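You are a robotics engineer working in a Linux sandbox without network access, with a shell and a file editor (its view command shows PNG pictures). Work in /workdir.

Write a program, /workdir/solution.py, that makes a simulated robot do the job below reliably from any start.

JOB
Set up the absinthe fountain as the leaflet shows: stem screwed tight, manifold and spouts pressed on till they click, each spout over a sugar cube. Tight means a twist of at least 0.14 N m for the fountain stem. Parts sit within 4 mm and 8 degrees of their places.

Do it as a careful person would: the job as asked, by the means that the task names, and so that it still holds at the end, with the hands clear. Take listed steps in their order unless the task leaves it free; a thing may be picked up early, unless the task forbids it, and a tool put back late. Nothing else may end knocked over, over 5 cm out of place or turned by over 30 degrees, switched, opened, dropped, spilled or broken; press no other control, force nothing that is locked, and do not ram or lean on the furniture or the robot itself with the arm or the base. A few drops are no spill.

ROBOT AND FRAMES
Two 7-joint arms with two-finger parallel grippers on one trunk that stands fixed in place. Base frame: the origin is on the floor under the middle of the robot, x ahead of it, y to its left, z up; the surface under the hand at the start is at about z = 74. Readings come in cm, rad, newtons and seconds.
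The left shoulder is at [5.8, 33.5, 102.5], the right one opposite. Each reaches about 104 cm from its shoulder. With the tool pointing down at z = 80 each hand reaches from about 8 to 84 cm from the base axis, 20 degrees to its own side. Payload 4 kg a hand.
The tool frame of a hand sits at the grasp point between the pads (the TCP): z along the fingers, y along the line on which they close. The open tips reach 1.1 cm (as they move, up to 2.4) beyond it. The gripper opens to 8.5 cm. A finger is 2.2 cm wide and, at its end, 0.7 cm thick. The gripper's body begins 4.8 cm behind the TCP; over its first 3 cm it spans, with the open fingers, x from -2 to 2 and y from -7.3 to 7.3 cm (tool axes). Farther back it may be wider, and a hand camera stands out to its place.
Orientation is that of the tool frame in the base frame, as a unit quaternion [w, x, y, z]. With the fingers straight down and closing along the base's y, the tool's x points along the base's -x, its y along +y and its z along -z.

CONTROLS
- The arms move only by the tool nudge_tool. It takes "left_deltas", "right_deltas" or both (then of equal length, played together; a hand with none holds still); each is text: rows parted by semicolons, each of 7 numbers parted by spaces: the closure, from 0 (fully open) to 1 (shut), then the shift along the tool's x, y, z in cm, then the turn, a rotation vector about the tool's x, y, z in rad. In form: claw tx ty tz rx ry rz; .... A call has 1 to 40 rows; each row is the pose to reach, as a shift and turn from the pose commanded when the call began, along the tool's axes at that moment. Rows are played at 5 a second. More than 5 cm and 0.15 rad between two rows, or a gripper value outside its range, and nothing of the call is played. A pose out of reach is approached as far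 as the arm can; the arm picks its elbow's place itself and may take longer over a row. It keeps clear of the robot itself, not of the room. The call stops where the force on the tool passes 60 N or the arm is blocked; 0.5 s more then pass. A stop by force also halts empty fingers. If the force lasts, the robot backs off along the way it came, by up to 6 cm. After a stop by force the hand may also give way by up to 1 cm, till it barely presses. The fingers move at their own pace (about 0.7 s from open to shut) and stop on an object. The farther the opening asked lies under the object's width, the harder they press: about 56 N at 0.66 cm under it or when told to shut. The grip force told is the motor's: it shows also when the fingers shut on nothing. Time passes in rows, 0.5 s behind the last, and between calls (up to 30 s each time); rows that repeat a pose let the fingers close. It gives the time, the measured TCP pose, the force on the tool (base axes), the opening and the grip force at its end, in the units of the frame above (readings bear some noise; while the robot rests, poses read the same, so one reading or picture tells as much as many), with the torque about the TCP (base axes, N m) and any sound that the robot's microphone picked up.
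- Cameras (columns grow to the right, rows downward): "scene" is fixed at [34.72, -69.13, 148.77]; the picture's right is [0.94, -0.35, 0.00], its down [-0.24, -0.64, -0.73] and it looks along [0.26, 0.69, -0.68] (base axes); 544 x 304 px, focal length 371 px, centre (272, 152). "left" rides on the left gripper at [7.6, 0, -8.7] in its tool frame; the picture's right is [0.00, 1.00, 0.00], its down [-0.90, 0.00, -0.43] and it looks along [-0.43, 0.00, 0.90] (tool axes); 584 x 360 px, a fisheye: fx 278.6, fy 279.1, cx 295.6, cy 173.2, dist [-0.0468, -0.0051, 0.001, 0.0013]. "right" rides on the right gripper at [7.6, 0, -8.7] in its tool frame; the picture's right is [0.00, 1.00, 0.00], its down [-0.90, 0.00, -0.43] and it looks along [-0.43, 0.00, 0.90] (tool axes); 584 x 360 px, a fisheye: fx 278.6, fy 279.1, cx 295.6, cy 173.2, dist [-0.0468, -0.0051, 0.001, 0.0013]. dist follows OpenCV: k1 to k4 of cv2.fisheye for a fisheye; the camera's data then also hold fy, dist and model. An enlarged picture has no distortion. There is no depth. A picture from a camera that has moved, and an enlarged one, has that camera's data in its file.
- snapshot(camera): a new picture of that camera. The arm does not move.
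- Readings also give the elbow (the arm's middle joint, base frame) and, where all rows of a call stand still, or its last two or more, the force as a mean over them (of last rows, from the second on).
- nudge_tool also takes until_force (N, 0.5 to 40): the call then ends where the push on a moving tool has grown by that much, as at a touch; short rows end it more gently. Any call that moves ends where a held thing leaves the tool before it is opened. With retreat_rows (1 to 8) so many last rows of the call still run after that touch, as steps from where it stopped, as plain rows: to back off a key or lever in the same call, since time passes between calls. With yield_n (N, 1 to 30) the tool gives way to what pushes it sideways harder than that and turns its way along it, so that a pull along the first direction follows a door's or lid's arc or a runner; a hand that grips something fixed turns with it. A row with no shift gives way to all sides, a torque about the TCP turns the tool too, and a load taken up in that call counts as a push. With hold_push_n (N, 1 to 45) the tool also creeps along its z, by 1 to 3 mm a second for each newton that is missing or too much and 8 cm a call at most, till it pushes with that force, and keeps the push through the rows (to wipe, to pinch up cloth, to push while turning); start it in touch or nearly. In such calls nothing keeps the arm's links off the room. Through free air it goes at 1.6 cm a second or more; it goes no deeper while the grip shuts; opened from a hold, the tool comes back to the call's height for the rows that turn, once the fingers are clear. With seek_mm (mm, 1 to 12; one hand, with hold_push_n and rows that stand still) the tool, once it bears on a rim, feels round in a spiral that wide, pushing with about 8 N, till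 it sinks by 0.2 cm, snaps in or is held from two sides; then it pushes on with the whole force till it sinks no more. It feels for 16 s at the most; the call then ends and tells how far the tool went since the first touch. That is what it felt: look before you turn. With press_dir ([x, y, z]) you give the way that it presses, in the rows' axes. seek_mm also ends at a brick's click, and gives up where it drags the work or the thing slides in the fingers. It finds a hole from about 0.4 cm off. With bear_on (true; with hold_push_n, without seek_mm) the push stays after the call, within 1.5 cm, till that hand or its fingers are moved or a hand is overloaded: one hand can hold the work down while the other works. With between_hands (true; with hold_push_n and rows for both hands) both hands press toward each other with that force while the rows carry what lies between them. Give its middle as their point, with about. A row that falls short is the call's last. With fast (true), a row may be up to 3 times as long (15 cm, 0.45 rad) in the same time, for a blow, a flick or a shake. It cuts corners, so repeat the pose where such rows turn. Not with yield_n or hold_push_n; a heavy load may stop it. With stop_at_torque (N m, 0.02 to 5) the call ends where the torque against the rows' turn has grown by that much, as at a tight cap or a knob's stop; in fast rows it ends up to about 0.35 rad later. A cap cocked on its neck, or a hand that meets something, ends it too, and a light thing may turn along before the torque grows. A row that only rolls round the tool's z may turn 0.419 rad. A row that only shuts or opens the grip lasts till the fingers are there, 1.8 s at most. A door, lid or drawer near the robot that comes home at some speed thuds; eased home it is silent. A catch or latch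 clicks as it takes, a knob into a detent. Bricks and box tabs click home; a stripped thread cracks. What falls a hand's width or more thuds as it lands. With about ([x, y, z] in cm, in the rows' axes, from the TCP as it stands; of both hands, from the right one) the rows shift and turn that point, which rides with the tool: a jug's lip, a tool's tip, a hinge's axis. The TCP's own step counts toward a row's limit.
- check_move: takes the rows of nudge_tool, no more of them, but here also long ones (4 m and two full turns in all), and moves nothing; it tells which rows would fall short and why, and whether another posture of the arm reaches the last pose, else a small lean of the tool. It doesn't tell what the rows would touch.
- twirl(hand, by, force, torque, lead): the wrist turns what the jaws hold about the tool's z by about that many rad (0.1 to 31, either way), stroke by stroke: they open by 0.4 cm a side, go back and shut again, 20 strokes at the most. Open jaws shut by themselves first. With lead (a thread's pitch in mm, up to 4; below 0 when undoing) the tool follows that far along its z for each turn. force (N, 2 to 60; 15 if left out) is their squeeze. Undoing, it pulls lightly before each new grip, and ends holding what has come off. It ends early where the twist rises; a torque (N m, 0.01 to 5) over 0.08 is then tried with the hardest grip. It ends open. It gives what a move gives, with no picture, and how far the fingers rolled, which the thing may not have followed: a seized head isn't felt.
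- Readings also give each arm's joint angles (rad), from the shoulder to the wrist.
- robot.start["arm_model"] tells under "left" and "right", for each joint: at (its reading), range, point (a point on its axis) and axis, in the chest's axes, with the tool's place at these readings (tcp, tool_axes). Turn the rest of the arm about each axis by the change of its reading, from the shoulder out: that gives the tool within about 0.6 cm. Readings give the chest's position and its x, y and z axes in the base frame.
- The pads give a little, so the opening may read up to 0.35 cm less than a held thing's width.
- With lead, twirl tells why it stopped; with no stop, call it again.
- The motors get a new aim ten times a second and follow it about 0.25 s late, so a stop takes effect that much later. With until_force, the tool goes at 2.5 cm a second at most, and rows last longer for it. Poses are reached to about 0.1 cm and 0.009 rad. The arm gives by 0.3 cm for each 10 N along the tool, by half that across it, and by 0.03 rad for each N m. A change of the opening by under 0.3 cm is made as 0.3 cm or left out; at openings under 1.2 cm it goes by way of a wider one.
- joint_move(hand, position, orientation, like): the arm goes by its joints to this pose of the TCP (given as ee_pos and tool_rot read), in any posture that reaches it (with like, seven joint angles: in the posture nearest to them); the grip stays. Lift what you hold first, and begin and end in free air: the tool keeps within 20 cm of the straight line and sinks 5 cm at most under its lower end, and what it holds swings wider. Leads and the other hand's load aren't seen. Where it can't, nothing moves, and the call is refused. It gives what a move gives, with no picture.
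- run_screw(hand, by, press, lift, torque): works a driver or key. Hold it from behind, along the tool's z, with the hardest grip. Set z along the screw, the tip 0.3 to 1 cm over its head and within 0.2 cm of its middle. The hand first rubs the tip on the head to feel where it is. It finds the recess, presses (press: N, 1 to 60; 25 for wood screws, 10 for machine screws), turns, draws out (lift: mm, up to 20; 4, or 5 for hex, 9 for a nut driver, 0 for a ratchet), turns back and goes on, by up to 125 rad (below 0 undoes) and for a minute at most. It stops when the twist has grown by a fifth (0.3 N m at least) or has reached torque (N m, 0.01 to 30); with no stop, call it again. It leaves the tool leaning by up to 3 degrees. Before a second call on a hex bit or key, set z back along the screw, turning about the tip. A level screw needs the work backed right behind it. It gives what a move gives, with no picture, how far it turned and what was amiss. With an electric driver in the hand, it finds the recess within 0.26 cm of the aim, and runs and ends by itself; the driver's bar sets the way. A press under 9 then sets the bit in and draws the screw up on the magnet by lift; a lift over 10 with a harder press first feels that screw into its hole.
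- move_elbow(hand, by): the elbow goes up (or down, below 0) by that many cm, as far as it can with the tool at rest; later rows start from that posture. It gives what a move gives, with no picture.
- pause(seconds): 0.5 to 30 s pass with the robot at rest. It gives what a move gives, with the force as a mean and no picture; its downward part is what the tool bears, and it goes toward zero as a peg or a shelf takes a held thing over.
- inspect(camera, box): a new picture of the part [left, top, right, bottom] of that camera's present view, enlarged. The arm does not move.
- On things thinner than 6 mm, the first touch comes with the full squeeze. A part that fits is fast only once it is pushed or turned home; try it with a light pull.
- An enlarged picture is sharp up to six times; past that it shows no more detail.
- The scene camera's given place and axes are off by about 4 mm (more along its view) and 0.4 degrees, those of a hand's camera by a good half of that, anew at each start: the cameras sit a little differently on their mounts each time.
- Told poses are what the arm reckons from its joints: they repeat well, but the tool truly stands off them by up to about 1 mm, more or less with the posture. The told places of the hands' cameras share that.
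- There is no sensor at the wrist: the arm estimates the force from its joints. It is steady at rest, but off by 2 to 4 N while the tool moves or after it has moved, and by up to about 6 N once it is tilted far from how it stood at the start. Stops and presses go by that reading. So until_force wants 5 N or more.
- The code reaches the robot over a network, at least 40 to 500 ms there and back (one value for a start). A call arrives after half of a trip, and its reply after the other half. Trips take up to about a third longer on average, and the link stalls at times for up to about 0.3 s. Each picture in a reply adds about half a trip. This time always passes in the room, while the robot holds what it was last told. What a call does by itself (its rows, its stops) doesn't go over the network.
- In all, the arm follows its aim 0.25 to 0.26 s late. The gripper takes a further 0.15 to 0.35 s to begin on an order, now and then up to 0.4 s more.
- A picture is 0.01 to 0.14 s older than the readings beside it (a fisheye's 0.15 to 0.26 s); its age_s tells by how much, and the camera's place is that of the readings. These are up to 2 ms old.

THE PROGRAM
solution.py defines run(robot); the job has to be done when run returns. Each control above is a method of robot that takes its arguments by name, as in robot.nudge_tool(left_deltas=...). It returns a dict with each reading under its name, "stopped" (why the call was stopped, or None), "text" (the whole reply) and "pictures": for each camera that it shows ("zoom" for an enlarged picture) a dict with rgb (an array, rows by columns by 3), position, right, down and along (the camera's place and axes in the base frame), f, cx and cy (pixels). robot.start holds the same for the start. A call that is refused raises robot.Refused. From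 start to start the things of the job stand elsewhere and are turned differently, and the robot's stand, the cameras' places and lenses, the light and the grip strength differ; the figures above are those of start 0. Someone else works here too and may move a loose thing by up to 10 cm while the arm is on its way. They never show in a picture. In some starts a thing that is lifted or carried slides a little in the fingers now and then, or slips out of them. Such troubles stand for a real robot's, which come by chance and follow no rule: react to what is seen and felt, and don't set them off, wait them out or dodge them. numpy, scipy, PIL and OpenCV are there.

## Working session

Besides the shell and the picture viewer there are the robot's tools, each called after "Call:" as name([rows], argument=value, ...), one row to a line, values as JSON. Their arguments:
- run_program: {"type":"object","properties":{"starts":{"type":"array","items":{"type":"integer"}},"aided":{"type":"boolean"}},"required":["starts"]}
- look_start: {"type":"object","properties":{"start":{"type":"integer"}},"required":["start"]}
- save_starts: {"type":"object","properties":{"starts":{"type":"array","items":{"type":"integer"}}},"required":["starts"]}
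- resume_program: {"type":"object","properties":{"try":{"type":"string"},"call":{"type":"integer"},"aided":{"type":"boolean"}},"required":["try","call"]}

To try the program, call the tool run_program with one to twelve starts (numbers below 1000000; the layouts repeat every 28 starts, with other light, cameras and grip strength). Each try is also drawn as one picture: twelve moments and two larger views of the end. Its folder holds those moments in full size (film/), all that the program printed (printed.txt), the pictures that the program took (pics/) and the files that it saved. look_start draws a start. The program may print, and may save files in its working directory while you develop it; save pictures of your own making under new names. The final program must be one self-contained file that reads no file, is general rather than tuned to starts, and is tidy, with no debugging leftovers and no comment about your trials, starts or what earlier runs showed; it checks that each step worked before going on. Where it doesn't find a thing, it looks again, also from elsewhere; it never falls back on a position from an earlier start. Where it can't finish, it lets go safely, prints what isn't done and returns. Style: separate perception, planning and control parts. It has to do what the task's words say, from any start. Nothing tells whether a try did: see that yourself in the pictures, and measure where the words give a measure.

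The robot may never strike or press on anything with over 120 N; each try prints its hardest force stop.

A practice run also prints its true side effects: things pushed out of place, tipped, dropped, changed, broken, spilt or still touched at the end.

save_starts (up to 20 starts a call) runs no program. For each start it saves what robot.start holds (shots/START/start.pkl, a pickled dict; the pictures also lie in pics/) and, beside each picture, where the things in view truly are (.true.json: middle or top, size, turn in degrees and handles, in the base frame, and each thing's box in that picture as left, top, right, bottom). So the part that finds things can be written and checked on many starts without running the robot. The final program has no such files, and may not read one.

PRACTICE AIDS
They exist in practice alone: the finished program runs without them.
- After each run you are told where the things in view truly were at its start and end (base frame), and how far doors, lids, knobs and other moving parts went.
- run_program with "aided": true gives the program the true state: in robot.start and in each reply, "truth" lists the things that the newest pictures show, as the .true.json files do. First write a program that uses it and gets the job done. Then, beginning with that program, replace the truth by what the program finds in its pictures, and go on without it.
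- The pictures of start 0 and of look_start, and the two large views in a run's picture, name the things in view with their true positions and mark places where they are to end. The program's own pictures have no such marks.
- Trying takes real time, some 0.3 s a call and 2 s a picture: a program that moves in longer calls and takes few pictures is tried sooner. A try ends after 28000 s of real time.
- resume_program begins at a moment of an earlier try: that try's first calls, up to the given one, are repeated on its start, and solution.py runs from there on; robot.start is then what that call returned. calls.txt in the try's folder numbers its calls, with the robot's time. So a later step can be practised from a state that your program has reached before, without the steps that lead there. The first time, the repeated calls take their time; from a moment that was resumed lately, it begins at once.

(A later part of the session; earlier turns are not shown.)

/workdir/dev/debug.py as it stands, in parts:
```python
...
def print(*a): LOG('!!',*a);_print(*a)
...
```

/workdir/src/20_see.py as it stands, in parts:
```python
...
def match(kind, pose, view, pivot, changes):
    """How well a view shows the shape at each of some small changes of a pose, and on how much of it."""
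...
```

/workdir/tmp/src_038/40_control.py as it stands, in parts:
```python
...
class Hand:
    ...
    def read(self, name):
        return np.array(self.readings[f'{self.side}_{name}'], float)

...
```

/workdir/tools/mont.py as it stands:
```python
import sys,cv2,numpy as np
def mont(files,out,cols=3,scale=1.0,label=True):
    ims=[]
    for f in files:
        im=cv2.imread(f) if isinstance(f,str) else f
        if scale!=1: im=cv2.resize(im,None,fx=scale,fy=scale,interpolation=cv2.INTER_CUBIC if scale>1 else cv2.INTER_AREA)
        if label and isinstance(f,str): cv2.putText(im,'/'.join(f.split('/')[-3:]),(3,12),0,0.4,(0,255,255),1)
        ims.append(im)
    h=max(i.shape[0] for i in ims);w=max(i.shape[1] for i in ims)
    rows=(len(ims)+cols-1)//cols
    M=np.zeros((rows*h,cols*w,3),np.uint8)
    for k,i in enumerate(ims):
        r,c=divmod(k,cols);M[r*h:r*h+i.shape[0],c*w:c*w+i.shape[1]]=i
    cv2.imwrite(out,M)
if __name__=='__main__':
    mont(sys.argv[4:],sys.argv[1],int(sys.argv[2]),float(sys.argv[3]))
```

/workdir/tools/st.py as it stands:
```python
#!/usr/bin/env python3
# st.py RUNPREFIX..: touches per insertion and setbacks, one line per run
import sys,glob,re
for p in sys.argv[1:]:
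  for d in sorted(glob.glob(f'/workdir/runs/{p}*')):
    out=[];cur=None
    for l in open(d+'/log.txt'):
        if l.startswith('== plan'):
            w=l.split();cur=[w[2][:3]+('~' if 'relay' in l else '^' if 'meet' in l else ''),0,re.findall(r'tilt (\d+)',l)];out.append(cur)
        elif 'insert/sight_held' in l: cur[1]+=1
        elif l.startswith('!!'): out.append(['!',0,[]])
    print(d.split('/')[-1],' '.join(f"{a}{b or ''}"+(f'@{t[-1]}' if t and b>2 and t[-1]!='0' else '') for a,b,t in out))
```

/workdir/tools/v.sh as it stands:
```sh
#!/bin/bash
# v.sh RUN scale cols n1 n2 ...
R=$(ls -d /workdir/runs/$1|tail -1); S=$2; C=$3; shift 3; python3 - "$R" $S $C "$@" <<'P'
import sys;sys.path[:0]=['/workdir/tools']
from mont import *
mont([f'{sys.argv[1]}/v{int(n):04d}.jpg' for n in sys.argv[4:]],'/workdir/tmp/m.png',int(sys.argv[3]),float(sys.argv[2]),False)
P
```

Call:
run_program(starts=[56,57,58,59,60,61,62,63], aided=true)

```text
start 56: the program ran to its end; ended at 1093 s after 499 calls; force stops 0; side effects: none; picture: runs/039_start56/film.png
truly, at the start (base frame, cm): fountain base middle [51.2, 11.3, 75.5], turned -88.0 degrees; absinthe glass middle [76.8, 37.5, 78.4], turned 29.0 degrees; sugar grille middle [77.4, 17.0, 74.8], turned 146.0 degrees; sugar cube middle [68.1, -6.0, 76.8], turned -59.0 degrees; absinthe glass middle [67.3, 58.0, 78.4], turned 40.0 degrees; sugar grille middle [56.5, 45.1, 74.8], turned 159.0 degrees; sugar cube middle [70.4, -9.0, 76.8], turned -45.0 degrees; drip spout middle [67.3, 6.2, 74.7], turned 24.0 degrees; drip spout middle [67.6, 14.2, 74.7], turned 10.0 degrees; rubber seal middle [55.3, -13.9, 75.5], turned 82.0 degrees; water globe middle [78.1, -32.3, 79.5], turned -93.0 degrees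; fountain lid middle [56.5, -32.9, 76.0], turned 6.0 degrees; fountain stem middle [80.7, 46.6, 75.6], turned 170.0 degrees; manifold middle [46.9, -13.5, 76.5], turned 113.0 degrees; spout block middle [68.3, -8.2, 75.0], turned -52.0 degrees
truly, at the end (base frame, cm): fountain base middle [51.2, 11.3, 75.5], turned -88.0 degrees; absinthe glass middle [50.8, 21.1, 79.6], turned 16.0 degrees; sugar grille middle [51.8, 1.5, 84.1], turned 133.0 degrees; sugar cube middle [50.8, 21.0, 84.8], turned 1.0 degrees; absinthe glass middle [51.7, 1.5, 79.6], turned -4.0 degrees; sugar grille middle [50.8, 21.0, 84.1], turned 130.0 degrees; sugar cube middle [51.9, 1.3, 84.8], turned -88.0 degrees; drip spout middle [51.5, 4.8, 90.0], turned -88.0 degrees; drip spout middle [51.0, 17.8, 90.0], turned 92.0 degrees; rubber seal middle [51.3, 11.3, 90.9], turned 100.0 degrees; water globe middle [51.3, 11.4, 96.1], turned -47.0 degrees; fountain lid middle [51.3, 11.3, 102.9], turned 53.0 degrees; fountain stem middle [51.2, 11.3, 82.0], turned 49.0 degrees; manifold middle [51.2, 11.3, 89.3], turned 93.0 degrees
Setback: the cube has turned between the fingers.

start 57: the program ran to its end; ended at 1286 s after 625 calls; force stops 0; side effects: none; picture: runs/039_start57/film.png
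truly, at the start (base frame, cm): fountain base middle [54.4, 7.0, 75.5], turned -76.0 degrees; absinthe glass middle [68.9, 43.5, 78.4], turned -64.0 degrees; sugar grille middle [55.7, 35.8, 74.8], turned 144.0 degrees; sugar cube middle [70.8, -9.7, 76.8], turned -106.0 degrees; absinthe glass middle [37.0, 18.7, 78.4], turned -70.0 degrees; sugar grille middle [45.5, 33.2, 74.8], turned 100.0 degrees; sugar cube middle [70.2, -13.4, 76.8], turned -92.0 degrees; drip spout middle [38.1, -36.7, 74.7], turned -89.0 degrees; drip spout middle [79.6, -25.5, 74.7], turned -63.0 degrees; rubber seal middle [40.0, -8.8, 75.5], turned 74.0 degrees; water globe middle [62.1, -43.1, 79.5], turned 165.0 degrees; fountain lid middle [56.0, -24.5, 76.0], turned 48.0 degrees; fountain stem middle [70.6, 16.4, 75.6], turned -92.0 degrees; manifold middle [45.5, -23.3, 76.5], turned -95.0 degrees; spout block middle [69.3, -11.4, 75.0], turned -99.0 degrees
truly, at the end (base frame, cm): fountain base middle [54.4, 7.0, 75.5], turned -76.0 degrees; absinthe glass middle [56.8, -2.5, 79.6], turned -110.0 degrees; sugar grille middle [56.9, -2.5, 84.1], turned 112.0 degrees; sugar cube middle [52.1, 16.4, 84.8], turned -76.0 degrees; absinthe glass middle [52.1, 16.6, 79.6], turned -55.0 degrees; sugar grille middle [52.1, 16.5, 84.1], turned 85.0 degrees; sugar cube middle [56.9, -2.5, 84.8], turned -76.0 degrees; drip spout middle [55.9, 0.7, 90.0], turned -76.0 degrees; drip spout middle [52.8, 13.3, 90.0], turned 104.0 degrees; rubber seal middle [54.4, 7.0, 90.9], turned 69.0 degrees; water globe middle [54.4, 7.0, 96.1], turned -136.0 degrees; fountain lid middle [54.4, 7.1, 102.9], turned 3.0 degrees; fountain stem middle [54.4, 7.0, 82.0], turned 122.0 degrees; manifold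 middle [54.4, 7.0, 89.3], turned -76.0 degrees
Setback: the grille slipped out of the left hand.
Setback: the spout slipped out of the right hand.
Setback: the left hand met something on its way to the spout.
Setback: the lid slipped out of the left hand.

start 58: the program ran to its end; ended at 1465 s after 581 calls; force stops 0; side effects: none; picture: runs/039_start58/film.png
truly, at the start (base frame, cm): fountain base middle [46.9, 18.4, 75.5], turned 5.0 degrees; absinthe glass middle [43.0, 36.5, 78.4], turned -150.0 degrees; sugar grille middle [75.9, 23.2, 74.8], turned -31.0 degrees; sugar cube middle [73.0, -5.6, 76.8], turned -97.0 degrees; absinthe glass middle [60.9, 63.2, 78.4], turned 105.0 degrees; sugar grille middle [55.5, 38.5, 74.8], turned 51.0 degrees; sugar cube middle [73.0, -9.4, 76.8], turned -83.0 degrees; drip spout middle [78.9, 0.4, 74.7], turned -104.0 degrees; drip spout middle [39.4, -7.3, 74.7], turned 111.0 degrees; rubber seal middle [49.9, -17.9, 75.5], turned -144.0 degrees; water globe middle [69.1, -30.8, 79.5], turned 30.0 degrees; fountain lid middle [46.1, -30.8, 76.0], turned -6.0 degrees; fountain stem middle [70.4, 9.4, 75.6], turned 107.0 degrees; manifold middle [57.3, -2.5, 76.5], turned -30.0 degrees; spout block middle [71.8, -7.5, 75.0], turned -90.0 degrees
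truly, at the end (base frame, cm): fountain base middle [46.9, 18.4, 75.5], turned 4.0 degrees; absinthe glass middle [56.7, 19.1, 79.6], turned -159.0 degrees; sugar grille middle [37.2, 17.5, 84.1], turned -41.0 degrees; sugar cube middle [56.9, 19.1, 84.8], turned -86.0 degrees; absinthe glass middle [37.1, 17.6, 79.6], turned 50.0 degrees; sugar grille middle [56.8, 19.1, 84.1], turned 41.0 degrees; sugar cube middle [37.2, 17.5, 84.8], turned -85.0 degrees; drip spout middle [40.4, 17.9, 90.0], turned -175.0 degrees; drip spout middle [53.3, 18.8, 90.0], turned 4.0 degrees; rubber seal middle [46.9, 18.3, 90.9], turned -130.0 degrees; water globe middle [46.9, 18.3, 96.1], turned 79.0 degrees; fountain lid middle [47.0, 18.4, 102.9], turned 28.0 degrees; fountain stem middle [46.9, 18.4, 82.0], turned 115.0 degrees; manifold middle [46.9, 18.4, 89.3], turned 4.0 degrees
Setback: the grille slipped out of the left hand.
Setback: the cube has turned between the fingers.
Setback: the spout slipped out of the left hand.

start 59: the program ran to its end; ended at 992 s after 460 calls; force stops 0; side effects: none; picture: runs/039_start59/film.png
truly, at the start (base frame, cm): fountain base middle [43.7, 10.5, 75.5], turned -1.0 degrees; absinthe glass middle [64.0, 16.6, 78.4], turned 123.0 degrees; sugar grille middle [52.2, 23.0, 74.8], turned 173.0 degrees; sugar cube middle [65.9, -8.5, 76.8], turned -96.0 degrees; absinthe glass middle [53.5, 50.0, 78.4], turned -34.0 degrees; sugar grille middle [54.7, 62.6, 74.8], turned 90.0 degrees; sugar cube middle [66.0, -12.3, 76.8], turned -82.0 degrees; drip spout middle [65.1, 7.6, 74.7], turned -32.0 degrees; drip spout middle [53.8, -5.5, 74.7], turned 119.0 degrees; rubber seal middle [62.3, -33.9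, 75.5], turned 130.0 degrees; water globe middle [54.6, -18.0, 79.5], turned -180.0 degrees; fountain lid middle [41.0, -12.3, 76.0], turned -82.0 degrees; fountain stem middle [57.7, 36.5, 75.6], turned 66.0 degrees; manifold middle [76.5, -18.5, 76.5], turned 77.0 degrees; spout block middle [64.8, -10.5, 75.0], turned -89.0 degrees; fountain leaflet middle [84.6, 15.5, 87.3], turned -90.0 degrees
truly, at the end (base frame, cm): fountain base middle [43.7, 10.5, 75.5], turned -1.0 degrees; absinthe glass middle [53.6, 10.3, 79.6], turned 107.0 degrees; sugar grille middle [53.7, 10.2, 84.1], turned 157.0 degrees; sugar cube middle [53.8, 10.2, 84.8], turned -1.0 degrees; absinthe glass middle [34.0, 10.7, 79.6], turned -80.0 degrees; sugar grille middle [34.1, 10.6, 84.1], turned 29.0 degrees; sugar cube middle [34.2, 10.7, 84.8], turned -2.0 degrees; drip spout middle [50.2, 10.3, 90.0], turned -2.0 degrees; drip spout middle [37.2, 10.6, 90.0], turned 179.0 degrees; rubber seal middle [43.7, 10.5, 90.9], turned 175.0 degrees; water globe middle [43.8, 10.5, 96.1], turned -151.0 degrees; fountain lid middle [43.8, 10.4, 102.9], turned -68.0 degrees; fountain stem middle [43.7, 10.5, 82.0], turned 120.0 degrees; manifold middle [43.7, 10.5, 89.3], turned 178.0 degrees; violet bottle middle [59.0, -67.5, 81.0], turned -60.0 degrees

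start 60: the program ran to its end; ended at 2226 s after 990 calls; force stops 0; side effects: none; picture: runs/039_start60/film.png
truly, at the start (base frame, cm): fountain base middle [46.7, 2.0, 75.5], turned -40.0 degrees; absinthe glass middle [75.5, 1.7, 78.4], turned 165.0 degrees; sugar grille middle [58.6, 30.1, 74.8], turned -17.0 degrees; sugar cube middle [78.4, -19.1, 76.8], turned -98.0 degrees; absinthe glass middle [61.4, 39.6, 78.4], turned 56.0 degrees; sugar grille middle [67.1, 22.1, 74.8], turned 100.0 degrees; sugar cube middle [78.4, -22.9, 76.8], turned -84.0 degrees; drip spout middle [67.2, -12.1, 74.7], turned 14.0 degrees; drip spout middle [71.3, -37.2, 74.7], turned -71.0 degrees; rubber seal middle [50.5, -25.5, 75.5], turned -17.0 degrees; water globe middle [52.2, -45.0, 79.5], turned -64.0 degrees; fountain lid middle [58.4, -32.9, 76.0], turned -93.0 degrees; fountain stem middle [73.6, 9.1, 75.6], turned 2.0 degrees; manifold middle [48.0, -17.1, 76.5], turned -16.0 degrees; spout block middle [77.2, -20.9, 75.0], turned -91.0 degrees
truly, at the end (base frame, cm): fountain base middle [46.7, 2.0, 75.5], turned -40.0 degrees; absinthe glass middle [39.2, 8.3, 79.6], turned 154.0 degrees; sugar grille middle [45.1, 7.6, 76.0], turned -32.0 degrees; sugar cube middle [78.4, -19.1, 76.8], turned -98.0 degrees; absinthe glass middle [54.3, -4.4, 79.6], turned 1.0 degrees; sugar grille middle [39.3, 8.3, 84.1], turned 73.0 degrees; sugar cube middle [78.4, -22.9, 76.8], turned -84.0 degrees; drip spout middle [67.2, -12.1, 74.7], turned 14.0 degrees; drip spout middle [71.3, -37.2, 74.7], turned -71.0 degrees; rubber seal middle [50.5, -25.5, 75.5], turned -17.0 degrees; water globe middle [52.2, -45.0, 79.5], turned -64.0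 degrees; fountain lid middle [58.4, -32.9, 76.0], turned -93.0 degrees; fountain stem middle [46.7, 2.0, 82.0], turned 124.0 degrees; manifold middle [48.0, -17.1, 76.5], turned -16.0 degrees
Setback: the glass is not where it was.
Setback: the grille slipped out of the left hand.
Setback: the grille slipped out of the left hand.
Setback: the grille lies otherwise than it seemed.
Setback: the grille is not where it was.
Setback: a grille had to be looked for again.
Setback: a grille had to be looked for again.
Setback: a grille had to be looked for again.
Setback: a grille had to be looked for again.
Setback: a grille had to be looked for again.
Setback: the grille is not where it was.
Setback: a grille had to be looked for again.
Setback: a grille had to be looked for again.
Not done: a grille is not in its place.
Not done: a cube is not in its place.
Not done: a cube is not in its place.
Not done: a manifold is not in its place.
Not done: a spout is not in its place.
Not done: a spout is not in its place.
Not done: a seal is not in its place.
Not done: a globe is not in its place.
Not done: a lid is not in its place.

start 61: the program ran to its end; ended at 1274 s after 579 calls; force stops 0; side effects: none; picture: runs/039_start61/film.png
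truly, at the start (base frame, cm): fountain base middle [70.7, 15.0, 75.5], turned 82.0 degrees; absinthe glass middle [75.2, 47.8, 78.4], turned -43.0 degrees; sugar grille middle [58.4, -2.2, 74.8], turned 108.0 degrees; sugar cube middle [70.5, -13.5, 76.8], turned -82.0 degrees; absinthe glass middle [45.7, 22.9, 78.4], turned -152.0 degrees; sugar grille middle [73.4, 36.3, 74.8], turned 90.0 degrees; sugar cube middle [71.5, -17.1, 76.8], turned -68.0 degrees; drip spout middle [57.9, 6.4, 74.7], turned 26.0 degrees; drip spout middle [78.2, -14.9, 74.7], turned -77.0 degrees; rubber seal middle [63.9, -30.4, 75.5], turned -153.0 degrees; water globe middle [74.8, -32.3, 79.5], turned -19.0 degrees; fountain lid middle [39.5, -14.3, 76.0], turned -39.0 degrees; fountain stem middle [47.3, 34.0, 75.6], turned -133.0 degrees; manifold middle [56.7, -14.4, 76.5], turned 29.0 degrees; spout block middle [69.8, -15.6, 75.0], turned -75.0 degrees
truly, at the end (base frame, cm): fountain base middle [69.0, 15.1, 75.5], turned 90.0 degrees; absinthe glass middle [68.8, 24.9, 79.6], turned -71.0 degrees; sugar grille middle [69.2, 5.3, 84.1], turned 124.0 degrees; sugar cube middle [68.8, 25.1, 84.8], turned -178.0 degrees; absinthe glass middle [69.2, 5.3, 79.6], turned -151.0 degrees; sugar grille middle [68.8, 24.9, 84.1], turned 91.0 degrees; sugar cube middle [69.3, 5.4, 84.8], turned -90.0 degrees; drip spout middle [68.9, 21.6, 90.0], turned 90.0 degrees; drip spout middle [69.1, 8.6, 90.0], turned -89.0 degrees; rubber seal middle [69.0, 15.1, 90.9], turned -105.0 degrees; water globe middle [69.1, 15.1, 96.1], turned 56.0 degrees; fountain lid middle [69.1, 15.1, 102.9], turned 7.0 degrees; fountain stem middle [69.0, 15.1, 82.0], turned -84.0 degrees; manifold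 middle [69.0, 15.1, 89.3], turned 91.0 degrees
Setback: the cube has turned between the fingers.
Setback: the seal is not where it was.
Setback: the seal is not where it was.

start 62: the program ran to its end; ended at 1073 s after 491 calls; force stops 0; side effects: none; picture: runs/039_start62/film.png
truly, at the start (base frame, cm): fountain base middle [48.9, 14.3, 75.5], turned 2.0 degrees; absinthe glass middle [65.4, 26.4, 78.4], turned -155.0 degrees; sugar grille middle [50.7, 44.5, 74.8], turned -39.0 degrees; sugar cube middle [74.2, -2.4, 76.8], turned -91.0 degrees; absinthe glass middle [50.8, 57.9, 78.4], turned 119.0 degrees; sugar grille middle [73.4, 45.2, 74.8], turned -26.0 degrees; sugar cube middle [74.6, -6.1, 76.8], turned -77.0 degrees; drip spout middle [76.1, 28.8, 74.7], turned -115.0 degrees; drip spout middle [72.5, 10.2, 74.7], turned -19.0 degrees; rubber seal middle [38.4, -12.1, 75.5], turned -142.0 degrees; water globe middle [60.7, -13.4, 79.5], turned -97.0 degrees; fountain lid middle [73.4, -34.1, 76.0], turned -109.0 degrees; fountain stem middle [57.1, 2.4, 75.6], turned -166.0 degrees; manifold middle [56.8, -26.2, 76.5], turned -98.0 degrees
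truly, at the end (base frame, cm): fountain base middle [49.0, 14.2, 75.5], turned 1.0 degrees; absinthe glass middle [58.8, 14.5, 79.6], turned -168.0 degrees; sugar grille middle [58.7, 14.5, 84.1], turned -63.0 degrees; sugar cube middle [58.8, 14.5, 84.8], turned -85.0 degrees; absinthe glass middle [39.2, 14.0, 79.6], turned 60.0 degrees; sugar grille middle [39.2, 14.0, 84.1], turned -71.0 degrees; sugar cube middle [39.3, 14.0, 84.8], turned -89.0 degrees; drip spout middle [42.5, 14.0, 90.0], turned -178.0 degrees; drip spout middle [55.5, 14.3, 90.0], turned 2.0 degrees; rubber seal middle [49.1, 14.2, 90.9], turned -110.0 degrees; water globe middle [49.1, 14.1, 96.1], turned -65.0 degrees; fountain lid middle [49.2, 14.1, 102.9], turned -62.0 degrees; fountain stem middle [49.0, 14.2, 82.0], turned -85.0 degrees; manifold middle [49.0, 14.2, 89.3], turned 1.0 degrees
Setback: the cube has turned between the fingers.

start 63: the program ran to its end; ended at 1247 s after 509 calls; force stops 0; side effects: none; picture: runs/039_start63/film.png
truly, at the start (base frame, cm): fountain base middle [57.4, 20.8, 75.5], turned -179.0 degrees; absinthe glass middle [85.9, 37.2, 78.4], turned 162.0 degrees; sugar grille middle [47.6, 36.7, 74.8], turned -9.0 degrees; sugar cube middle [72.8, -9.9, 76.8], turned -96.0 degrees; absinthe glass middle [65.1, 47.6, 78.4], turned 53.0 degrees; sugar grille middle [38.0, 41.1, 74.8], turned 90.0 degrees; sugar cube middle [72.9, -13.7, 76.8], turned -82.0 degrees; drip spout middle [55.6, 6.2, 74.7], turned 47.0 degrees; drip spout middle [34.0, -10.1, 74.7], turned -98.0 degrees; rubber seal middle [43.6, -12.8, 75.5], turned 23.0 degrees; water globe middle [62.9, -29.9, 79.5], turned -89.0 degrees; fountain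 lid middle [62.3, -7.1, 76.0], turned -108.0 degrees; fountain stem middle [64.7, 35.1, 75.6], turned 74.0 degrees; manifold middle [66.6, 8.8, 76.5], turned -10.0 degrees; spout block middle [71.6, -11.9, 75.0], turned -89.0 degrees
truly, at the end (base frame, cm): fountain base middle [57.5, 20.8, 75.5], turned -179.0 degrees; absinthe glass middle [67.4, 21.0, 79.6], turned 148.0 degrees; sugar grille middle [67.4, 21.0, 84.1], turned -26.0 degrees; sugar cube middle [67.5, 21.0, 84.8], turned -90.0 degrees; absinthe glass middle [47.7, 20.7, 79.6], turned 24.0 degrees; sugar grille middle [47.8, 20.8, 84.1], turned 61.0 degrees; sugar cube middle [47.6, 20.8, 84.8], turned 1.0 degrees; drip spout middle [64.0, 21.0, 90.0], turned 1.0 degrees; drip spout middle [51.0, 20.7, 90.0], turned -179.0 degrees; rubber seal middle [57.5, 20.8, 90.9], turned 53.0 degrees; water globe middle [57.5, 20.8, 96.1], turned -44.0 degrees; fountain lid middle [57.5, 20.8, 102.9], turned -92.0 degrees; fountain stem middle [57.5, 20.8, 82.0], turned -80.0 degrees; manifold middle [57.5, 20.8, 89.3], turned 2.0 degrees
Setback: the manifold slipped out of the left hand.
```

```bash
cd /workdir; python3 tools/st.py 039 | cut -c1-200; grep -n "TROUBLE\|!! Set\|== found\|sight_loose.* grille" runs/039_start60/log.txt | sed -n '5,34p' | cut -c1-235
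```

```text
039_start56 ste^4 gla1 gla1 gri1 gri1 cub1 ! cub1 cub1 man1 spo^1 spo^1 sea2 glo1 lid1
039_start57 ste^1 gla2 gla1 gri1 gri ! gri1 cub1 cub1 man1 spo^2 spo^ ! spo^ ! spo^1 sea16 glo1 lid ! lid1
039_start58 ste^1 gla1 gla1 gri1 gri ! gri1 cub1 cub1 ! cub1 man1 spo^5 spo~ spo^ ! spo^8 sea2 glo1 lid1
039_start59 ste^1 gla1 gla1 gri1 gri1 cub1 cub1 man1 spo^1 spo^1 sea5 glo1 lid1
039_start60 ste^1 gla1 gla ! gla1 gri ! gri ! gri1 gri ! gri^ ! ! ! ! ! ! gri^ ! ! ! ! ! ! ! ! ! ! ! !
039_start61 ste^1 gla1 gla1 gri1 gri1 cub1 ! cub1 cub1 man5@15 spo^1 spo~ spo^1 sea4@30 ! glo ! glo1 lid1
039_start62 ste^1 gla1 gla1 gri1 gri1 cub1 cub1 ! cub1 man1 spo^1 spo^1 sea1 glo1 lid1
039_start63 ste~ ste^1 gla1 gla2 gri1 gri1 cub1 cub1 man ! man^2 spo^1 spo^1 sea1 glo1 lid1
115:!! Setback: the glass is not where it was.
122:== found 1 of 1 [('glass', '56.5 42.1 78.3', 0)]
147:#168    sight_loose/sight grille s=0.69 (was 0.46) moved -0.00 -0.06 0.00 0.0deg c=58.57 30.06 74.85 tilt=0.0 yaw=180.0 | TRUE d=-0.03 -0.04 0.05 tilt=0 yaw=-17.0 z=[74.0, 75.7]
154:#175 l joint_move TROUBLE the grille slipped out of the left hand
156:!! Setback: the grille slipped out of the left hand.
164:== found 0 of 1 []
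169:== found 0 of 1 []
186:== found 0 of 1 []
201:== found 1 of 1 [('grille', '23.1 -53.3 74.8', 0)]
206:#255    sight_loose/sight grille s=0.70 (was 0.45) moved -0.09 -0.07 0.00 0.0deg c=67.05 22.10 74.85 tilt=0.0 yaw=165.0 | TRUE d=-0.05 -0.00 0.05 tilt=0 yaw=100.0 z=[74.0, 75.7]
213:#262 l joint_move TROUBLE the grille slipped out of the left hand
215:!! Setback: the grille slipped out of the left hand.
223:== found 1 of 1 [('grille', '67.0 22.1 74.8', 0)]
227:#276    sight_loose/<genexpr> grille s=0.74 (was 0.44 0.74/0.75) moved -0.07 -0.14 0.00 0.0deg c=66.91 21.97 74.85 tilt=0.0 yaw=165.0 | TRUE d=0.01 -0.03 0.05 tilt=0 yaw=99.0 z=[74.0, 75.7]
228:#276    sight_loose/<genexpr> grille s=0.58 (was 0.44 0.58/0.60) moved -0.16 -0.12 0.00 0.0deg c=66.81 21.99 74.85 tilt=180.0 yaw=165.0 | TRUE d=-0.09 -0.01 0.05 tilt=0 yaw=99.0 z=[74.0, 75.7]
248:#295    sight_loose/<genexpr> grille s=0.36 (was 0.22 0.36/0.35) moved -1.60 0.40 0.00 0.0deg c=21.49 -52.92 74.85 tilt=0.0 yaw=30.0 | TRUE d=-17.81 -61.22 -9.25 tilt=0 yaw=73.0 z=[83.3, 85.0]
249:#295    sight_loose/<genexpr> grille s=0.39 (was 0.22 0.39/0.36) moved -1.82 -0.22 0.00 0.0deg c=21.27 -53.54 74.85 tilt=180.0 yaw=30.0 | TRUE d=-18.03 -61.84 -9.25 tilt=0 yaw=73.0 z=[83.3, 85.0]
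250:!! Setback: the grille lies otherwise than it seemed.
256:#300    sight_loose/<genexpr> grille s=0.39 (was 0.37 0.39/0.40) moved -0.22 0.17 0.00 0.0deg c=21.04 -53.38 74.85 tilt=180.0 yaw=45.0 | TRUE d=-18.26 -61.68 -9.25 tilt=0 yaw=73.0 z=[83.3, 85.0]
257:#300    sight_loose/<genexpr> grille s=0.39 (was 0.37 0.39/0.40) moved -0.69 0.13 0.00 0.0deg c=20.58 -53.41 74.85 tilt=0.0 yaw=45.0 | TRUE d=-18.72 -61.71 -9.25 tilt=0 yaw=73.0 z=[83.3, 85.0]
258:!! Setback: the grille is not where it was.
265:== found 0 of 1 []
270:== found 0 of 1 []
288:== found 0 of 1 []
303:== found 0 of 1 []
321:== found 0 of 1 []
336:== found 0 of 1 []
337:!! Setback: a grille had to be looked for again.
357:== found 8 of 9 [('seal', '50.7 -25.2 75.5', 0), ('spout', '67.3 -11.8 74.8', 90), ('spout', '71.5 -36.9 74.8', 90), ('globe', '52.4 -45.0 79.4', 0), ('manifold', '48.0 -17.0 76.5', 0), ('lid', '58.7 -32.8 76.0', 0), ('cube', '78.6
372:== found 0 of 1 []
```

View /workdir/runs/039_start60/film.png

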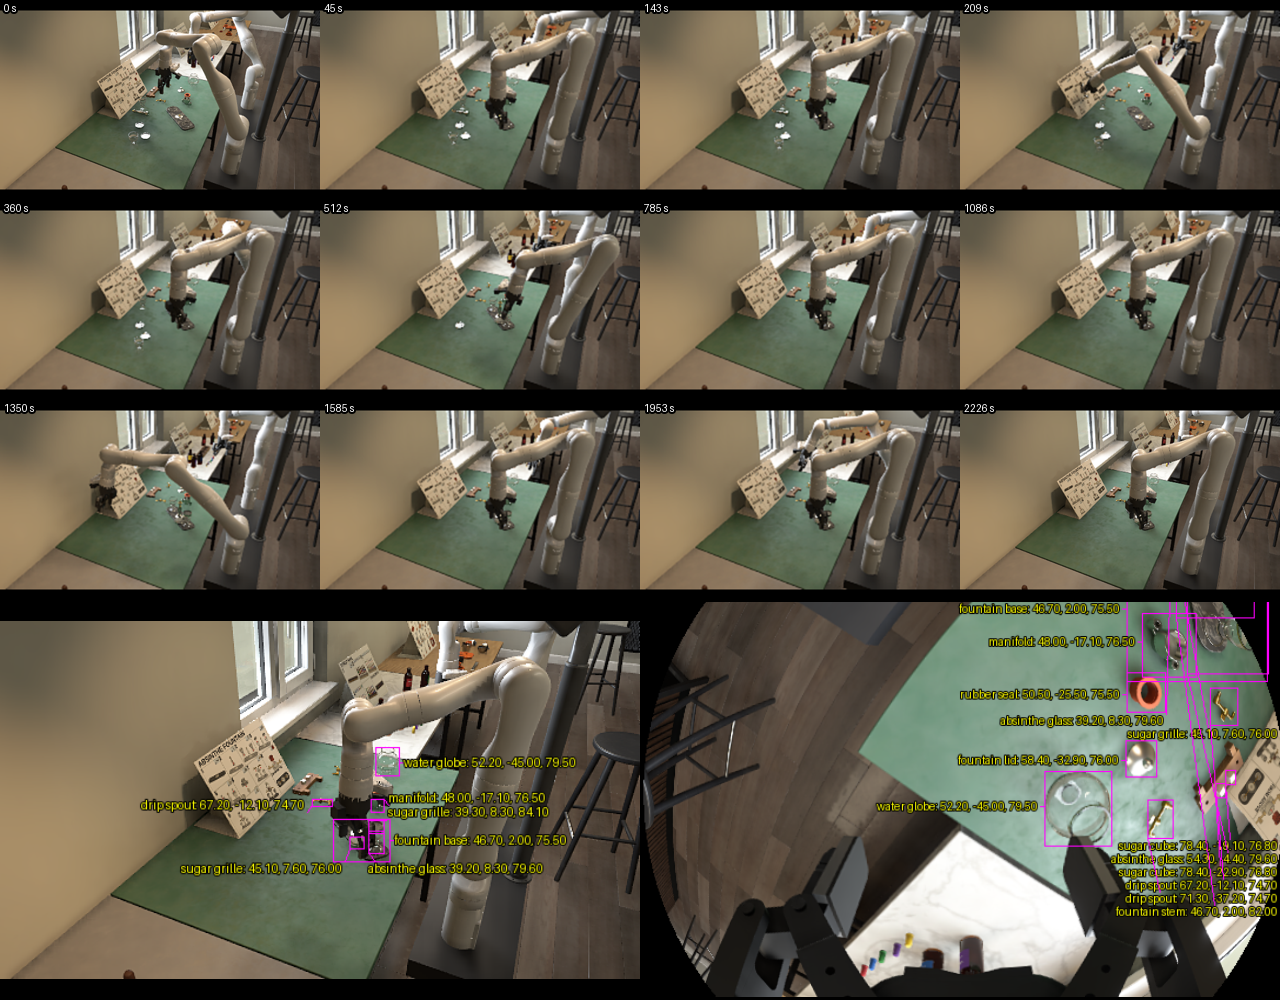

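```bash
cd /workdir && sed -n 152,163p runs/039_start60/log.txt | cut -c1-150; ls runs/039_start60/pics | grep json | awk -F_ '$1>=176 && $1<=202' | tr '\n' ' '; python3 - <<'E'
import re,glob
for f in sorted(glob.glob('/workdir/runs/03[2379]_*/log.txt')):
    L=open(f).read().split('\n')
    for i,l in enumerate(L):
        if 'TROUBLE' in l and 'slipped' in l:
            k=l.split('the ')[1].split()[0];m=re.search(r'p=(\S+ \S+ \S+)',L[i+1])
            prev=next(re.search(r'p=(\S+ \S+ \S+)',x) for x in L[i-1::-1] if re.match(r'#\d+ \S+ '+l.split()[1]+' ',x) and 'p=' in x)
            fo=next((x for x in L[i:i+60] if x.startswith('== found 1')),'')
            print(f.split('/')[3],k,l.split()[2][:5],'from',prev[1],'at',m[1],'->',fo[16:60])
E
```

```text
#173    pick/sight_between_fingers grille s=0.72 (was 0.65) moved -0.01 -0.03 0.00 0.0deg c=58.51 30.05 74.85 tilt=0.0 yaw=180.0 | TRUE d=-0.09 -0.05 
#174 476.7 l nudge  p=58.62 30.05 82.74 F=-0.7 0.6 -1.2 g=5.51/43.7 
#175 l joint_move TROUBLE the grille slipped out of the left hand
#175 478.4 l joint  p=46.26 16.49 88.95 F=-1.6 -4.9 2.2 g=4.76/0.1 stopped (left hand): the held thing left the tool; the commanded pose is now the me
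!! Setback: the grille slipped out of the left hand.
#176 480.0 l nudge  p=46.61 16.97 96.84 F=-0.5 -1.1 -1.0 g=4.76/0.1 
#177 481.3 l nudge  p=46.63 16.96 96.84 F=-0.4 -1.1 -0.8 g=8.53/0.1 
#178 482.1 r nudge  p=32.99 -45.99 105.97 F=1.0 -1.7 -2.0 g=8.53/0.2 
#179 483.5 l joint  p=50.63 18.39 103.62 F=-1.1 -0.1 0.1 g=8.53/0.0 
#181 485.4 l joint  p=40.31 27.47 103.49 F=0.4 0.4 0.0 g=8.53/0.0 
#183 487.1 l joint  p=32.69 19.19 103.52 F=0.2 0.0 0.0 g=8.53/0.2 
#185 488.9 l joint  p=41.29 9.77 103.49 F=-0.9 -0.1 0.5 g=8.53/0.0 
177_zoom.json 180_zoom.json 182_zoom.json 187_zoom.json 189_zoom.json 195_zoom.json 198_zoom.json 201_zoom.json 032_start0 manifold nudge from 46.86 -13.54 79.29 at 46.88 -13.59 85.06 -> 
032_start0 manifold nudge from 46.81 -13.71 79.27 at 46.84 -13.67 85.32 -> 
032_start0 manifold nudge from 46.91 -13.68 79.27 at 46.94 -13.67 84.45 -> 
037_start38 spout nudge from 78.52 -5.54 76.81 at 78.57 -5.51 82.77 -> [('spout', '78.0 -6.6 74.8', 90)]
037_start38 spout nudge from 76.61 -5.29 76.78 at 76.67 -5.34 82.77 -> [('spout', '72.1 -4.7 74.8', 90)]
037_start38 spout joint from 39.49 -20.21 93.01 at 49.07 -6.35 95.42 -> [('spout', '49.6 -1.7 74.8', 90)]
039_start57 grille nudge from 55.67 35.78 76.75 at 55.68 35.75 81.87 -> [('grille', '55.7 35.9 74.8', 0)]
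039_start57 spout nudge from 37.56 -37.38 76.63 at 37.60 -37.35 82.57 -> [('spout', '48.4 -39.7 74.8', 90)]
039_start57 lid joint from 55.82 -24.15 88.89 at 57.70 -15.37 95.53 -> [('lid', '61.9 -19.3 76.0', 0)]
039_start58 grille nudge from 75.95 23.11 76.70 at 75.93 23.10 82.80 -> [('grille', '75.9 23.0 74.8', 0)]
039_start58 spout joint from 40.59 -0.78 82.67 at 51.57 -4.23 82.53 -> [('spout', '49.8 -2.6 74.8', 90)]
039_start60 grille joint from 58.62 30.05 82.74 at 46.26 16.49 88.95 -> [('grille', '23.1 -53.3 74.8', 0)]
039_start60 grille joint from 67.00 22.10 82.69 at 67.02 22.09 82.70 -> [('grille', '67.0 22.1 74.8', 0)]
039_start63 manifold nudge from 66.66 8.80 79.22 at 66.62 8.79 85.23 -> [('manifold', '64.3 12.4 76.4', 70)]
```

```bash
cd /workdir && ls runs/039_start60/pics | grep "left.png" | awk -F_ '$1>200 && $1<260' | tr '\n' ' '; python3 - <<'E'
import sys,glob,os;sys.path[:0]=['/workdir/tools']
from mont import mont
F=[f for f in sorted(glob.glob('/workdir/runs/039_start60/pics/*_left.png')) if 200<int(os.path.basename(f)[:3])<260]
mont(F[:6],'/workdir/tmp/m.png',3,1,False)
E
```

```text
210_left.png 212_left.png 215_left.png 217_left.png 219_left.png 221_left.png 223_left.png 225_left.png 227_left.png 229_left.png 231_left.png 233_left.png 235_left.png 238_left.png 240_left.png 242_left.png 244_left.png 
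```

View /workdir/tmp/m.png

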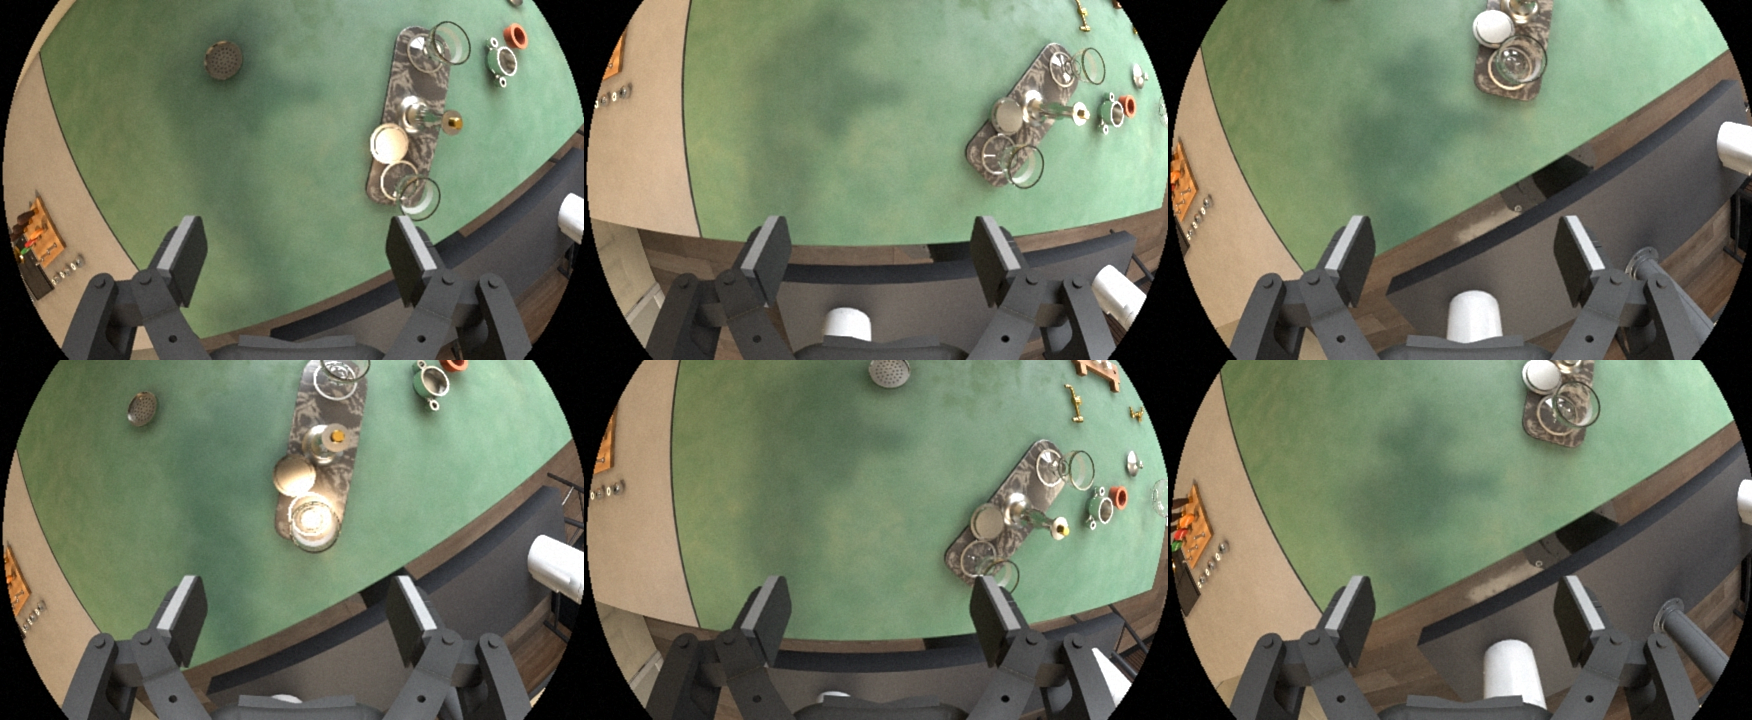

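```bash
cd /workdir && grep -h -B1 "cube has turned" runs/039_*/log.txt | grep "#" | cut -c1-200; grep -h "insert/sight_held cube" runs/039_*/log.txt | awk '{printf "%s%s %s; ",$4,$6,$7}' ; echo; grep -n " base s=" runs/039_start61/log.txt | cut -c1-210; grep "twirl" runs/039_start61/log.txt | cut -c1-330; python3 tools/cl.py 039_start61 manifold 30 | cut -c1-150
```

```text
#209    insert/sight_held cube s=0.19 (was 0.05 0.19/0.20) moved 0.00 -0.15 -0.04 0.0deg c=50.97 20.75 90.79 tilt=0.2 yaw=-88.1 | TRUE d=0.07 -0.15 -0.01 tilt=0 yaw=1.0 z=[90.0, 91.6]
#234    insert/sight_held cube s=0.18 (was 0.00 0.15/0.18) moved -0.01 0.21 0.16 0.2deg c=36.96 17.74 90.96 tilt=0.1 yaw=-84.8 | TRUE d=-0.04 0.04 0.16 tilt=0 yaw=4.0 z=[90.0, 91.6]
#201    insert/sight_held cube s=0.18 (was 0.08 0.18/0.19) moved -0.04 0.01 -0.02 0.0deg c=72.23 24.83 90.78 tilt=0.1 yaw=172.7 | TRUE d=0.03 -0.07 -0.12 tilt=0 yaw=-97.0 z=[90.1, 91.7]
#206    insert/sight_held cube s=0.18 (was 0.02 0.18/0.19) moved -0.00 0.09 0.02 0.0deg c=39.16 14.28 90.81 tilt=0.1 yaw=-87.8 | TRUE d=-0.04 0.08 0.01 tilt=0 yaw=2.0 z=[90.0, 91.6]
s=0.190.05 0.19/0.20); s=0.330.10 0.20/0.33); s=0.290.11 0.17/0.29); s=0.340.12 0.23/0.34); s=0.480.18 0.26/0.48); s=0.340.26 0.27/0.34); s=0.180.00 0.15/0.18); s=0.580.43 0.46/0.58); s=0.460.25 0.46/0.49); s=0.470.36 0.43/0.47); s=0.180.08 0.18/0.19); s=0.220.03 0.16/0.22); s=0.280.14 0.25/0.28); s=0.260.11 0.19/0.26); s=0.180.02 0.18/0.19); s=0.470.13 0.27/0.47); s=0.220.17 0.19/0.22); s=0.340.11 0.34/0.35); 
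73:#96    sight_support/sight base s=0.79 (was 0.62) moved -0.05 -0.19 0.00 0.7deg c=70.80 15.02 75.50 tilt=0.0 yaw=82.6 | TRUE d=0.10 0.02 0.00 tilt=0 yaw=82.0 z=[74.0, 77.0]
74:#97    sight_support/sight base s=0.68 (was 0.65) moved -0.00 0.04 0.00 0.0deg c=70.80 15.06 75.50 tilt=0.0 yaw=82.6 | TRUE d=0.10 0.06 0.00 tilt=0 yaw=82.0 z=[74.0, 77.0]
96:#118    sight_support/sight base s=0.73 (was 0.50) moved 0.14 0.05 0.00 0.0deg c=70.94 15.11 75.50 tilt=0.0 yaw=82.6 | TRUE d=0.14 0.11 0.00 tilt=0 yaw=82.0 z=[74.0, 77.0]
115:#136    sight_support/sight base s=0.72 (was 0.45) moved -0.24 -0.19 0.00 0.0deg c=70.70 14.91 75.50 tilt=0.0 yaw=82.6 | TRUE d=-0.10 -0.09 0.00 tilt=0 yaw=82.0 z=[74.0, 77.0]
247:#259    sight_support/sight base s=0.65 (was 0.52) moved 0.16 0.13 0.00 0.5deg c=70.86 15.04 75.50 tilt=0.0 yaw=82.1 | TRUE d=0.06 0.04 0.00 tilt=0 yaw=82.0 z=[74.0, 77.0]
#104 319.1 l twirl by=25 force=20 torque=0.25 lead=1.25 p=70.58 14.95 87.35 F=1.1 -1.9 -3.6 g=4.07/0.0 fingers rolled: 15.708 | strokes: 6
#105 345.8 l twirl by=25 force=20 torque=0.25 lead=1.25 p=70.68 14.86 87.30 F=-0.1 -3.4 -1.0 g=4.11/0.0 fingers rolled: 2.496 | strokes: 3 | stopped: the twist at the wrist rose to the torque asked for
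== plan manifold 56.8 -14.1 76.5 L0.8 w4.78 tilt 15 > L0.9 w4.78 tilt 15 final 70.7 14.9 86.8
250 sight_/ mani .74(.43) mv -.07 -.20 .00 1.0 t.0 |d -.03 .09 .00 t0 z74.0
253 pick/betw mani .70(.57) mv -.02 -.09 .00 .4 t.0 |d -.05 -.00 .00 t0 z74.0
255 pick/betw mani .69(.54) mv .09 .05 .00 1.4 t.0 |d -.06 -.05 .00 t1 z73.9
259 sight_/ base .65(.52) mv .16 .13 .00 .5 t.0 |d .06 .04 .00 t0 z74.0
260 sight_/ stem .69(.48) mv .10 .10 .00 .0 t.0 |d -.00 .02 .00 t0 z75.8
262 insert/held mani .72(.67 .68/.72) mv -.10 .01 -.16 1.3 t1.1 |d -.16 -.04 -.20 t1 z92.7
264 l uf6 p 70.56 14.91 93.45 F 0.9 -2.0 0.6 g4.77/44.7 UNTIL
266 insert/held mani .69(.64 .69/.70) mv .05 -.02 .01 .5 t.1 |d -.09 -.08 -.22 t1 z88.9
268 l uf6 p 70.48 14.92 93.37 F 0.2 -2.1 -1.1 g4.77/44.1 UNTIL
270 insert/held mani .70(.65 .70/.70) mv .07 .01 .02 .4 t.5 |d -.05 -.07 -.14 t1 z88.9
272 l uf6 p 70.59 14.86 93.48 F 1.4 -2.3 0.5 g4.77/44.4 UNTIL
274 insert/held mani .71(.66 .71/.71) mv .03 -.02 .01 .0 t.5 |d -.06 -.08 -.19 t1 z88.8
276 l uf6 p 70.64 14.96 93.45 F 1.8 -1.7 1.8 g4.77/44.8 UNTIL
278 insert/held mani .70(.60 .70/.71) mv .09 -.02 .02 .3 t.2 |d -.08 -.06 -.12 t1 z88.9
280 l uf6 p 70.41 14.91 92.20 F 1.1 -3.0 1.0 g4.77/44.6 
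285 press_/ mani .67(.57) mv -.02 .07 -.04 .0 t.0 |d -.02 -.02 -.19 t0 z87.0
287 l uf6 p 71.26 15.00 94.37 F 1.4 -3.7 -0.9 g3.81/0.5 UNTIL
289 l  p 71.29 14.98 94.34 F 0.5 -1.4 8.8 g3.81/0.9 
290 l  p 71.29 15.00 94.33 F -0.5 -2.4 13.2 g3.85/1.9 
291 l  p 71.29 14.98 94.30 F -1.8 -1.9 17.6 g3.85/3.0 
292 l  p 71.30 15.01 94.19 F -1.7 -2.5 21.1 g3.55/5.3 heard: snap
294 l  p 71.29 15.04 97.26 F 2.2 -2.8 -1.7 g3.77/0.1 the held thing left the tool; the commanded pose is now the measured o
296 look_o/ngs mani .69(.64 .69/.72/.72) mv .03 -.00 .00 1.0 t.0 |d .03 .01 .05 t0 z86.8
```

```bash
cd /workdir && python3 tools/cl.py 039_start61 seal 45 | cut -c1-150; python3 tools/cl.py 039_start61 globe 14 "sight|!!|=="| cut -c1-150; tools/v.sh 039_start56 0.55 3 209; cp tmp/m.png tmp/m1.png;  tools/v.sh 039_start58 0.55 3 234; cp tmp/m.png tmp/m2.png; tools/v.sh 039_start61 0.55 3 201; python3 -c "
import cv2,numpy as np;cv2.imwrite('/workdir/tmp/m.png',np.hstack([cv2.imread(f'/workdir/tmp/m{k}.png')[:,:321] for k in ('1','2','')]))"
```

```text
== plan seal 64.2 -30.3 75.5 R1.6 w1.1 tilt 30 > R3.5 w1.1 tilt 30 final 70.8 15.0 89.4
400 sight_/ seal .91(.27) mv -.50 -.04 .00 .0 t.0 |d -.17 .01 .00 t0 z74.0
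403 pick/betw seal .85(.52) mv -.11 -.03 .00 .0 t.0 |d -.29 -.02 -.10 t2 z74.0
405 pick/betw seal .74(.38) mv -.25 .05 .00 .0 t.0 |d -.34 -.08 -.20 t6 z73.9
410 sight_/ mani .61(.36) mv -.19 .03 .00 .4 t.0 |d -.20 .03 .05 t0 z86.8
412 insert/held seal .87(.46 .70/.87) mv -.02 .23 .25 6.1 t6.1 |d -.15 -.02 .05 t6 z95.3
414 r uf6 p 71.26 13.24 95.82 F 0.6 -0.9 3.0 g1.29/29.4 UNTIL
416 insert/held seal .88(.58 .75/.88) mv .01 -.05 -.27 1.0 t.8 |d -.12 -.02 .11 t1 z92.2
418 r uf6 p 71.24 13.30 96.16 F 1.9 -2.4 2.2 g1.29/28.6 UNTIL
420 insert/held seal .88(.48 .69/.88) mv .05 .08 .38 .9 t.4 |d -.14 -.03 .06 t2 z92.5
422 r uf6 p 71.15 13.25 96.25 F 1.1 -2.5 1.6 g1.29/28.8 UNTIL
424 insert/held seal .88(.78 .88/.90) mv -.02 .01 -.01 .0 t.1 |d -.14 -.05 .13 t2 z92.1
426 r uf6 p 71.31 13.34 95.84 F 1.6 -0.8 1.8 g1.26/28.5 UNTIL
427 r uf6 p 71.31 13.34 95.82 F 1.3 -1.0 2.0 g1.26/28.4 UNTIL
429 r  p 71.30 13.33 95.64 F 1.2 -2.3 6.9 g1.26/28.3 
430 r  p 71.29 13.32 95.56 F -0.3 -2.3 9.9 g1.26/28.4 
431 r  p 71.27 13.32 95.43 F -1.2 -3.0 12.2 g1.26/28.2 
432 r  p 71.26 13.31 94.90 F -0.4 -1.5 11.5 g1.26/28.6 
433 r  p 71.25 13.31 94.61 F -0.2 -2.1 12.4 g1.26/28.1 
434 r  p 71.26 13.29 94.36 F -0.7 -2.8 13.1 g1.26/27.9 
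435 r  p 71.26 13.31 93.96 F 0.9 -2.4 13.3 g1.26/28.2 
436 r  p 71.25 13.27 93.90 F -0.7 -3.4 15.3 g1.26/27.9 
437 r  p 71.24 13.26 93.89 F -0.7 -2.9 17.3 g1.26/28.6 
438 r  p 71.24 13.26 93.89 F -1.2 -2.9 19.0 g1.26/28.5 
439 r  p 71.23 13.25 93.89 F 0.2 -2.6 20.7 g1.26/28.2 
440 r  p 71.23 13.25 93.88 F 0.1 -2.8 21.5 g1.26/28.4 
441 r  p 71.22 13.25 93.88 F 0.4 -2.3 20.7 g1.26/28.8 
442 push_i/held seal .89(.71 .85/.89) mv -.02 .04 -.09 .7 t2.0 |d -.14 -.02 .06 t1 z89.4
443 r  p 71.18 13.43 92.60 F 4.6 3.3 12.1 g2.37/0.7 
449 press_/ seal .29(.19) mv -.52 .07 -.02 .0 t.0 |d 1.08 -.01 .11 t3 z89.4
!! Setback: the seal is not where it was.
== found 1 of 1 [('base', '69.4 15.3 75.3', 0)]
461 find_f/ngs seal .88(.30 .78/.88/.88) mv -.23 -.34 -.21 1.9 t1.9 |d .01 -.08 -.07 t3 z89.4
464 press_/ seal .73(.33) mv -.21 -.37 -.15 .0 t.0 |d .04 -.11 -.01 t3 z89.4
466 l uf6 p 69.04 14.90 94.87 F 0.4 -1.6 -0.8 g2.89/0.3 UNTIL
468 l  p 69.06 14.95 94.72 F -1.5 -0.3 6.7 g2.89/1.0 
469 l  p 69.05 14.96 94.72 F -1.9 -0.9 11.2 g2.89/0.4 
470 l  p 69.06 14.95 94.71 F -2.7 -0.6 15.9 g2.89/0.9 
471 l  p 69.04 14.96 94.71 F -2.2 -1.2 19.6 g2.92/1.8 
472 l  p 69.04 14.95 94.70 F -2.9 -1.0 24.5 g2.92/2.6 
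473 l  p 69.03 14.95 94.70 F -2.1 -0.6 28.9 g2.96/3.3 
474 l  p 69.02 14.94 94.70 F -2.6 -0.5 31.4 g2.96/4.5 
475 l  p 69.03 14.94 94.70 F -2.9 -0.4 32.7 g2.96/4.1 
476 l  p 69.04 14.94 94.70 F -2.5 -0.7 25.5 g2.92/2.9 
478 look_o/ngs seal .78(.36 .71/.78/.78) mv -.34 -.22 -.11 .5 t.5 |d .02 -.06 -.11 t0 z89.4
== plan globe 75.1 -32.1 79.4 R1.6 w5.64 tilt 30 > R2.3 w5.64 tilt 30 final 69.4 15.3 90.6
482 sight_/ glob .68(.34) mv -.49 -.15 .00 .0 t.0 |d -.19 .01 .00 t0 z74.0
491 sight_/ seal .00(.03) mv -.26 -.18 .00 .0 t.0 |d .09 -.01 -.00 t0 z89.4
!! Setback: the seal is not where it was.
== found 1 of 1 [('base', '69.1 15.0 75.3', 0)]
== plan globe 40.0 -0.0 79.4 L0.8 w5.64 tilt 15 > L0.8 w5.64 tilt 15 final 69.1 15.0 90.6
515 sight_/ glob .64(.27) mv .20 .03 .00 .0 t.0 |d .00 .03 .00 t0 z74.0
523 sight_/ seal .89(.52) mv -.10 .13 .00 .0 t.0 |d .05 .01 -.00 t0 z89.4
```

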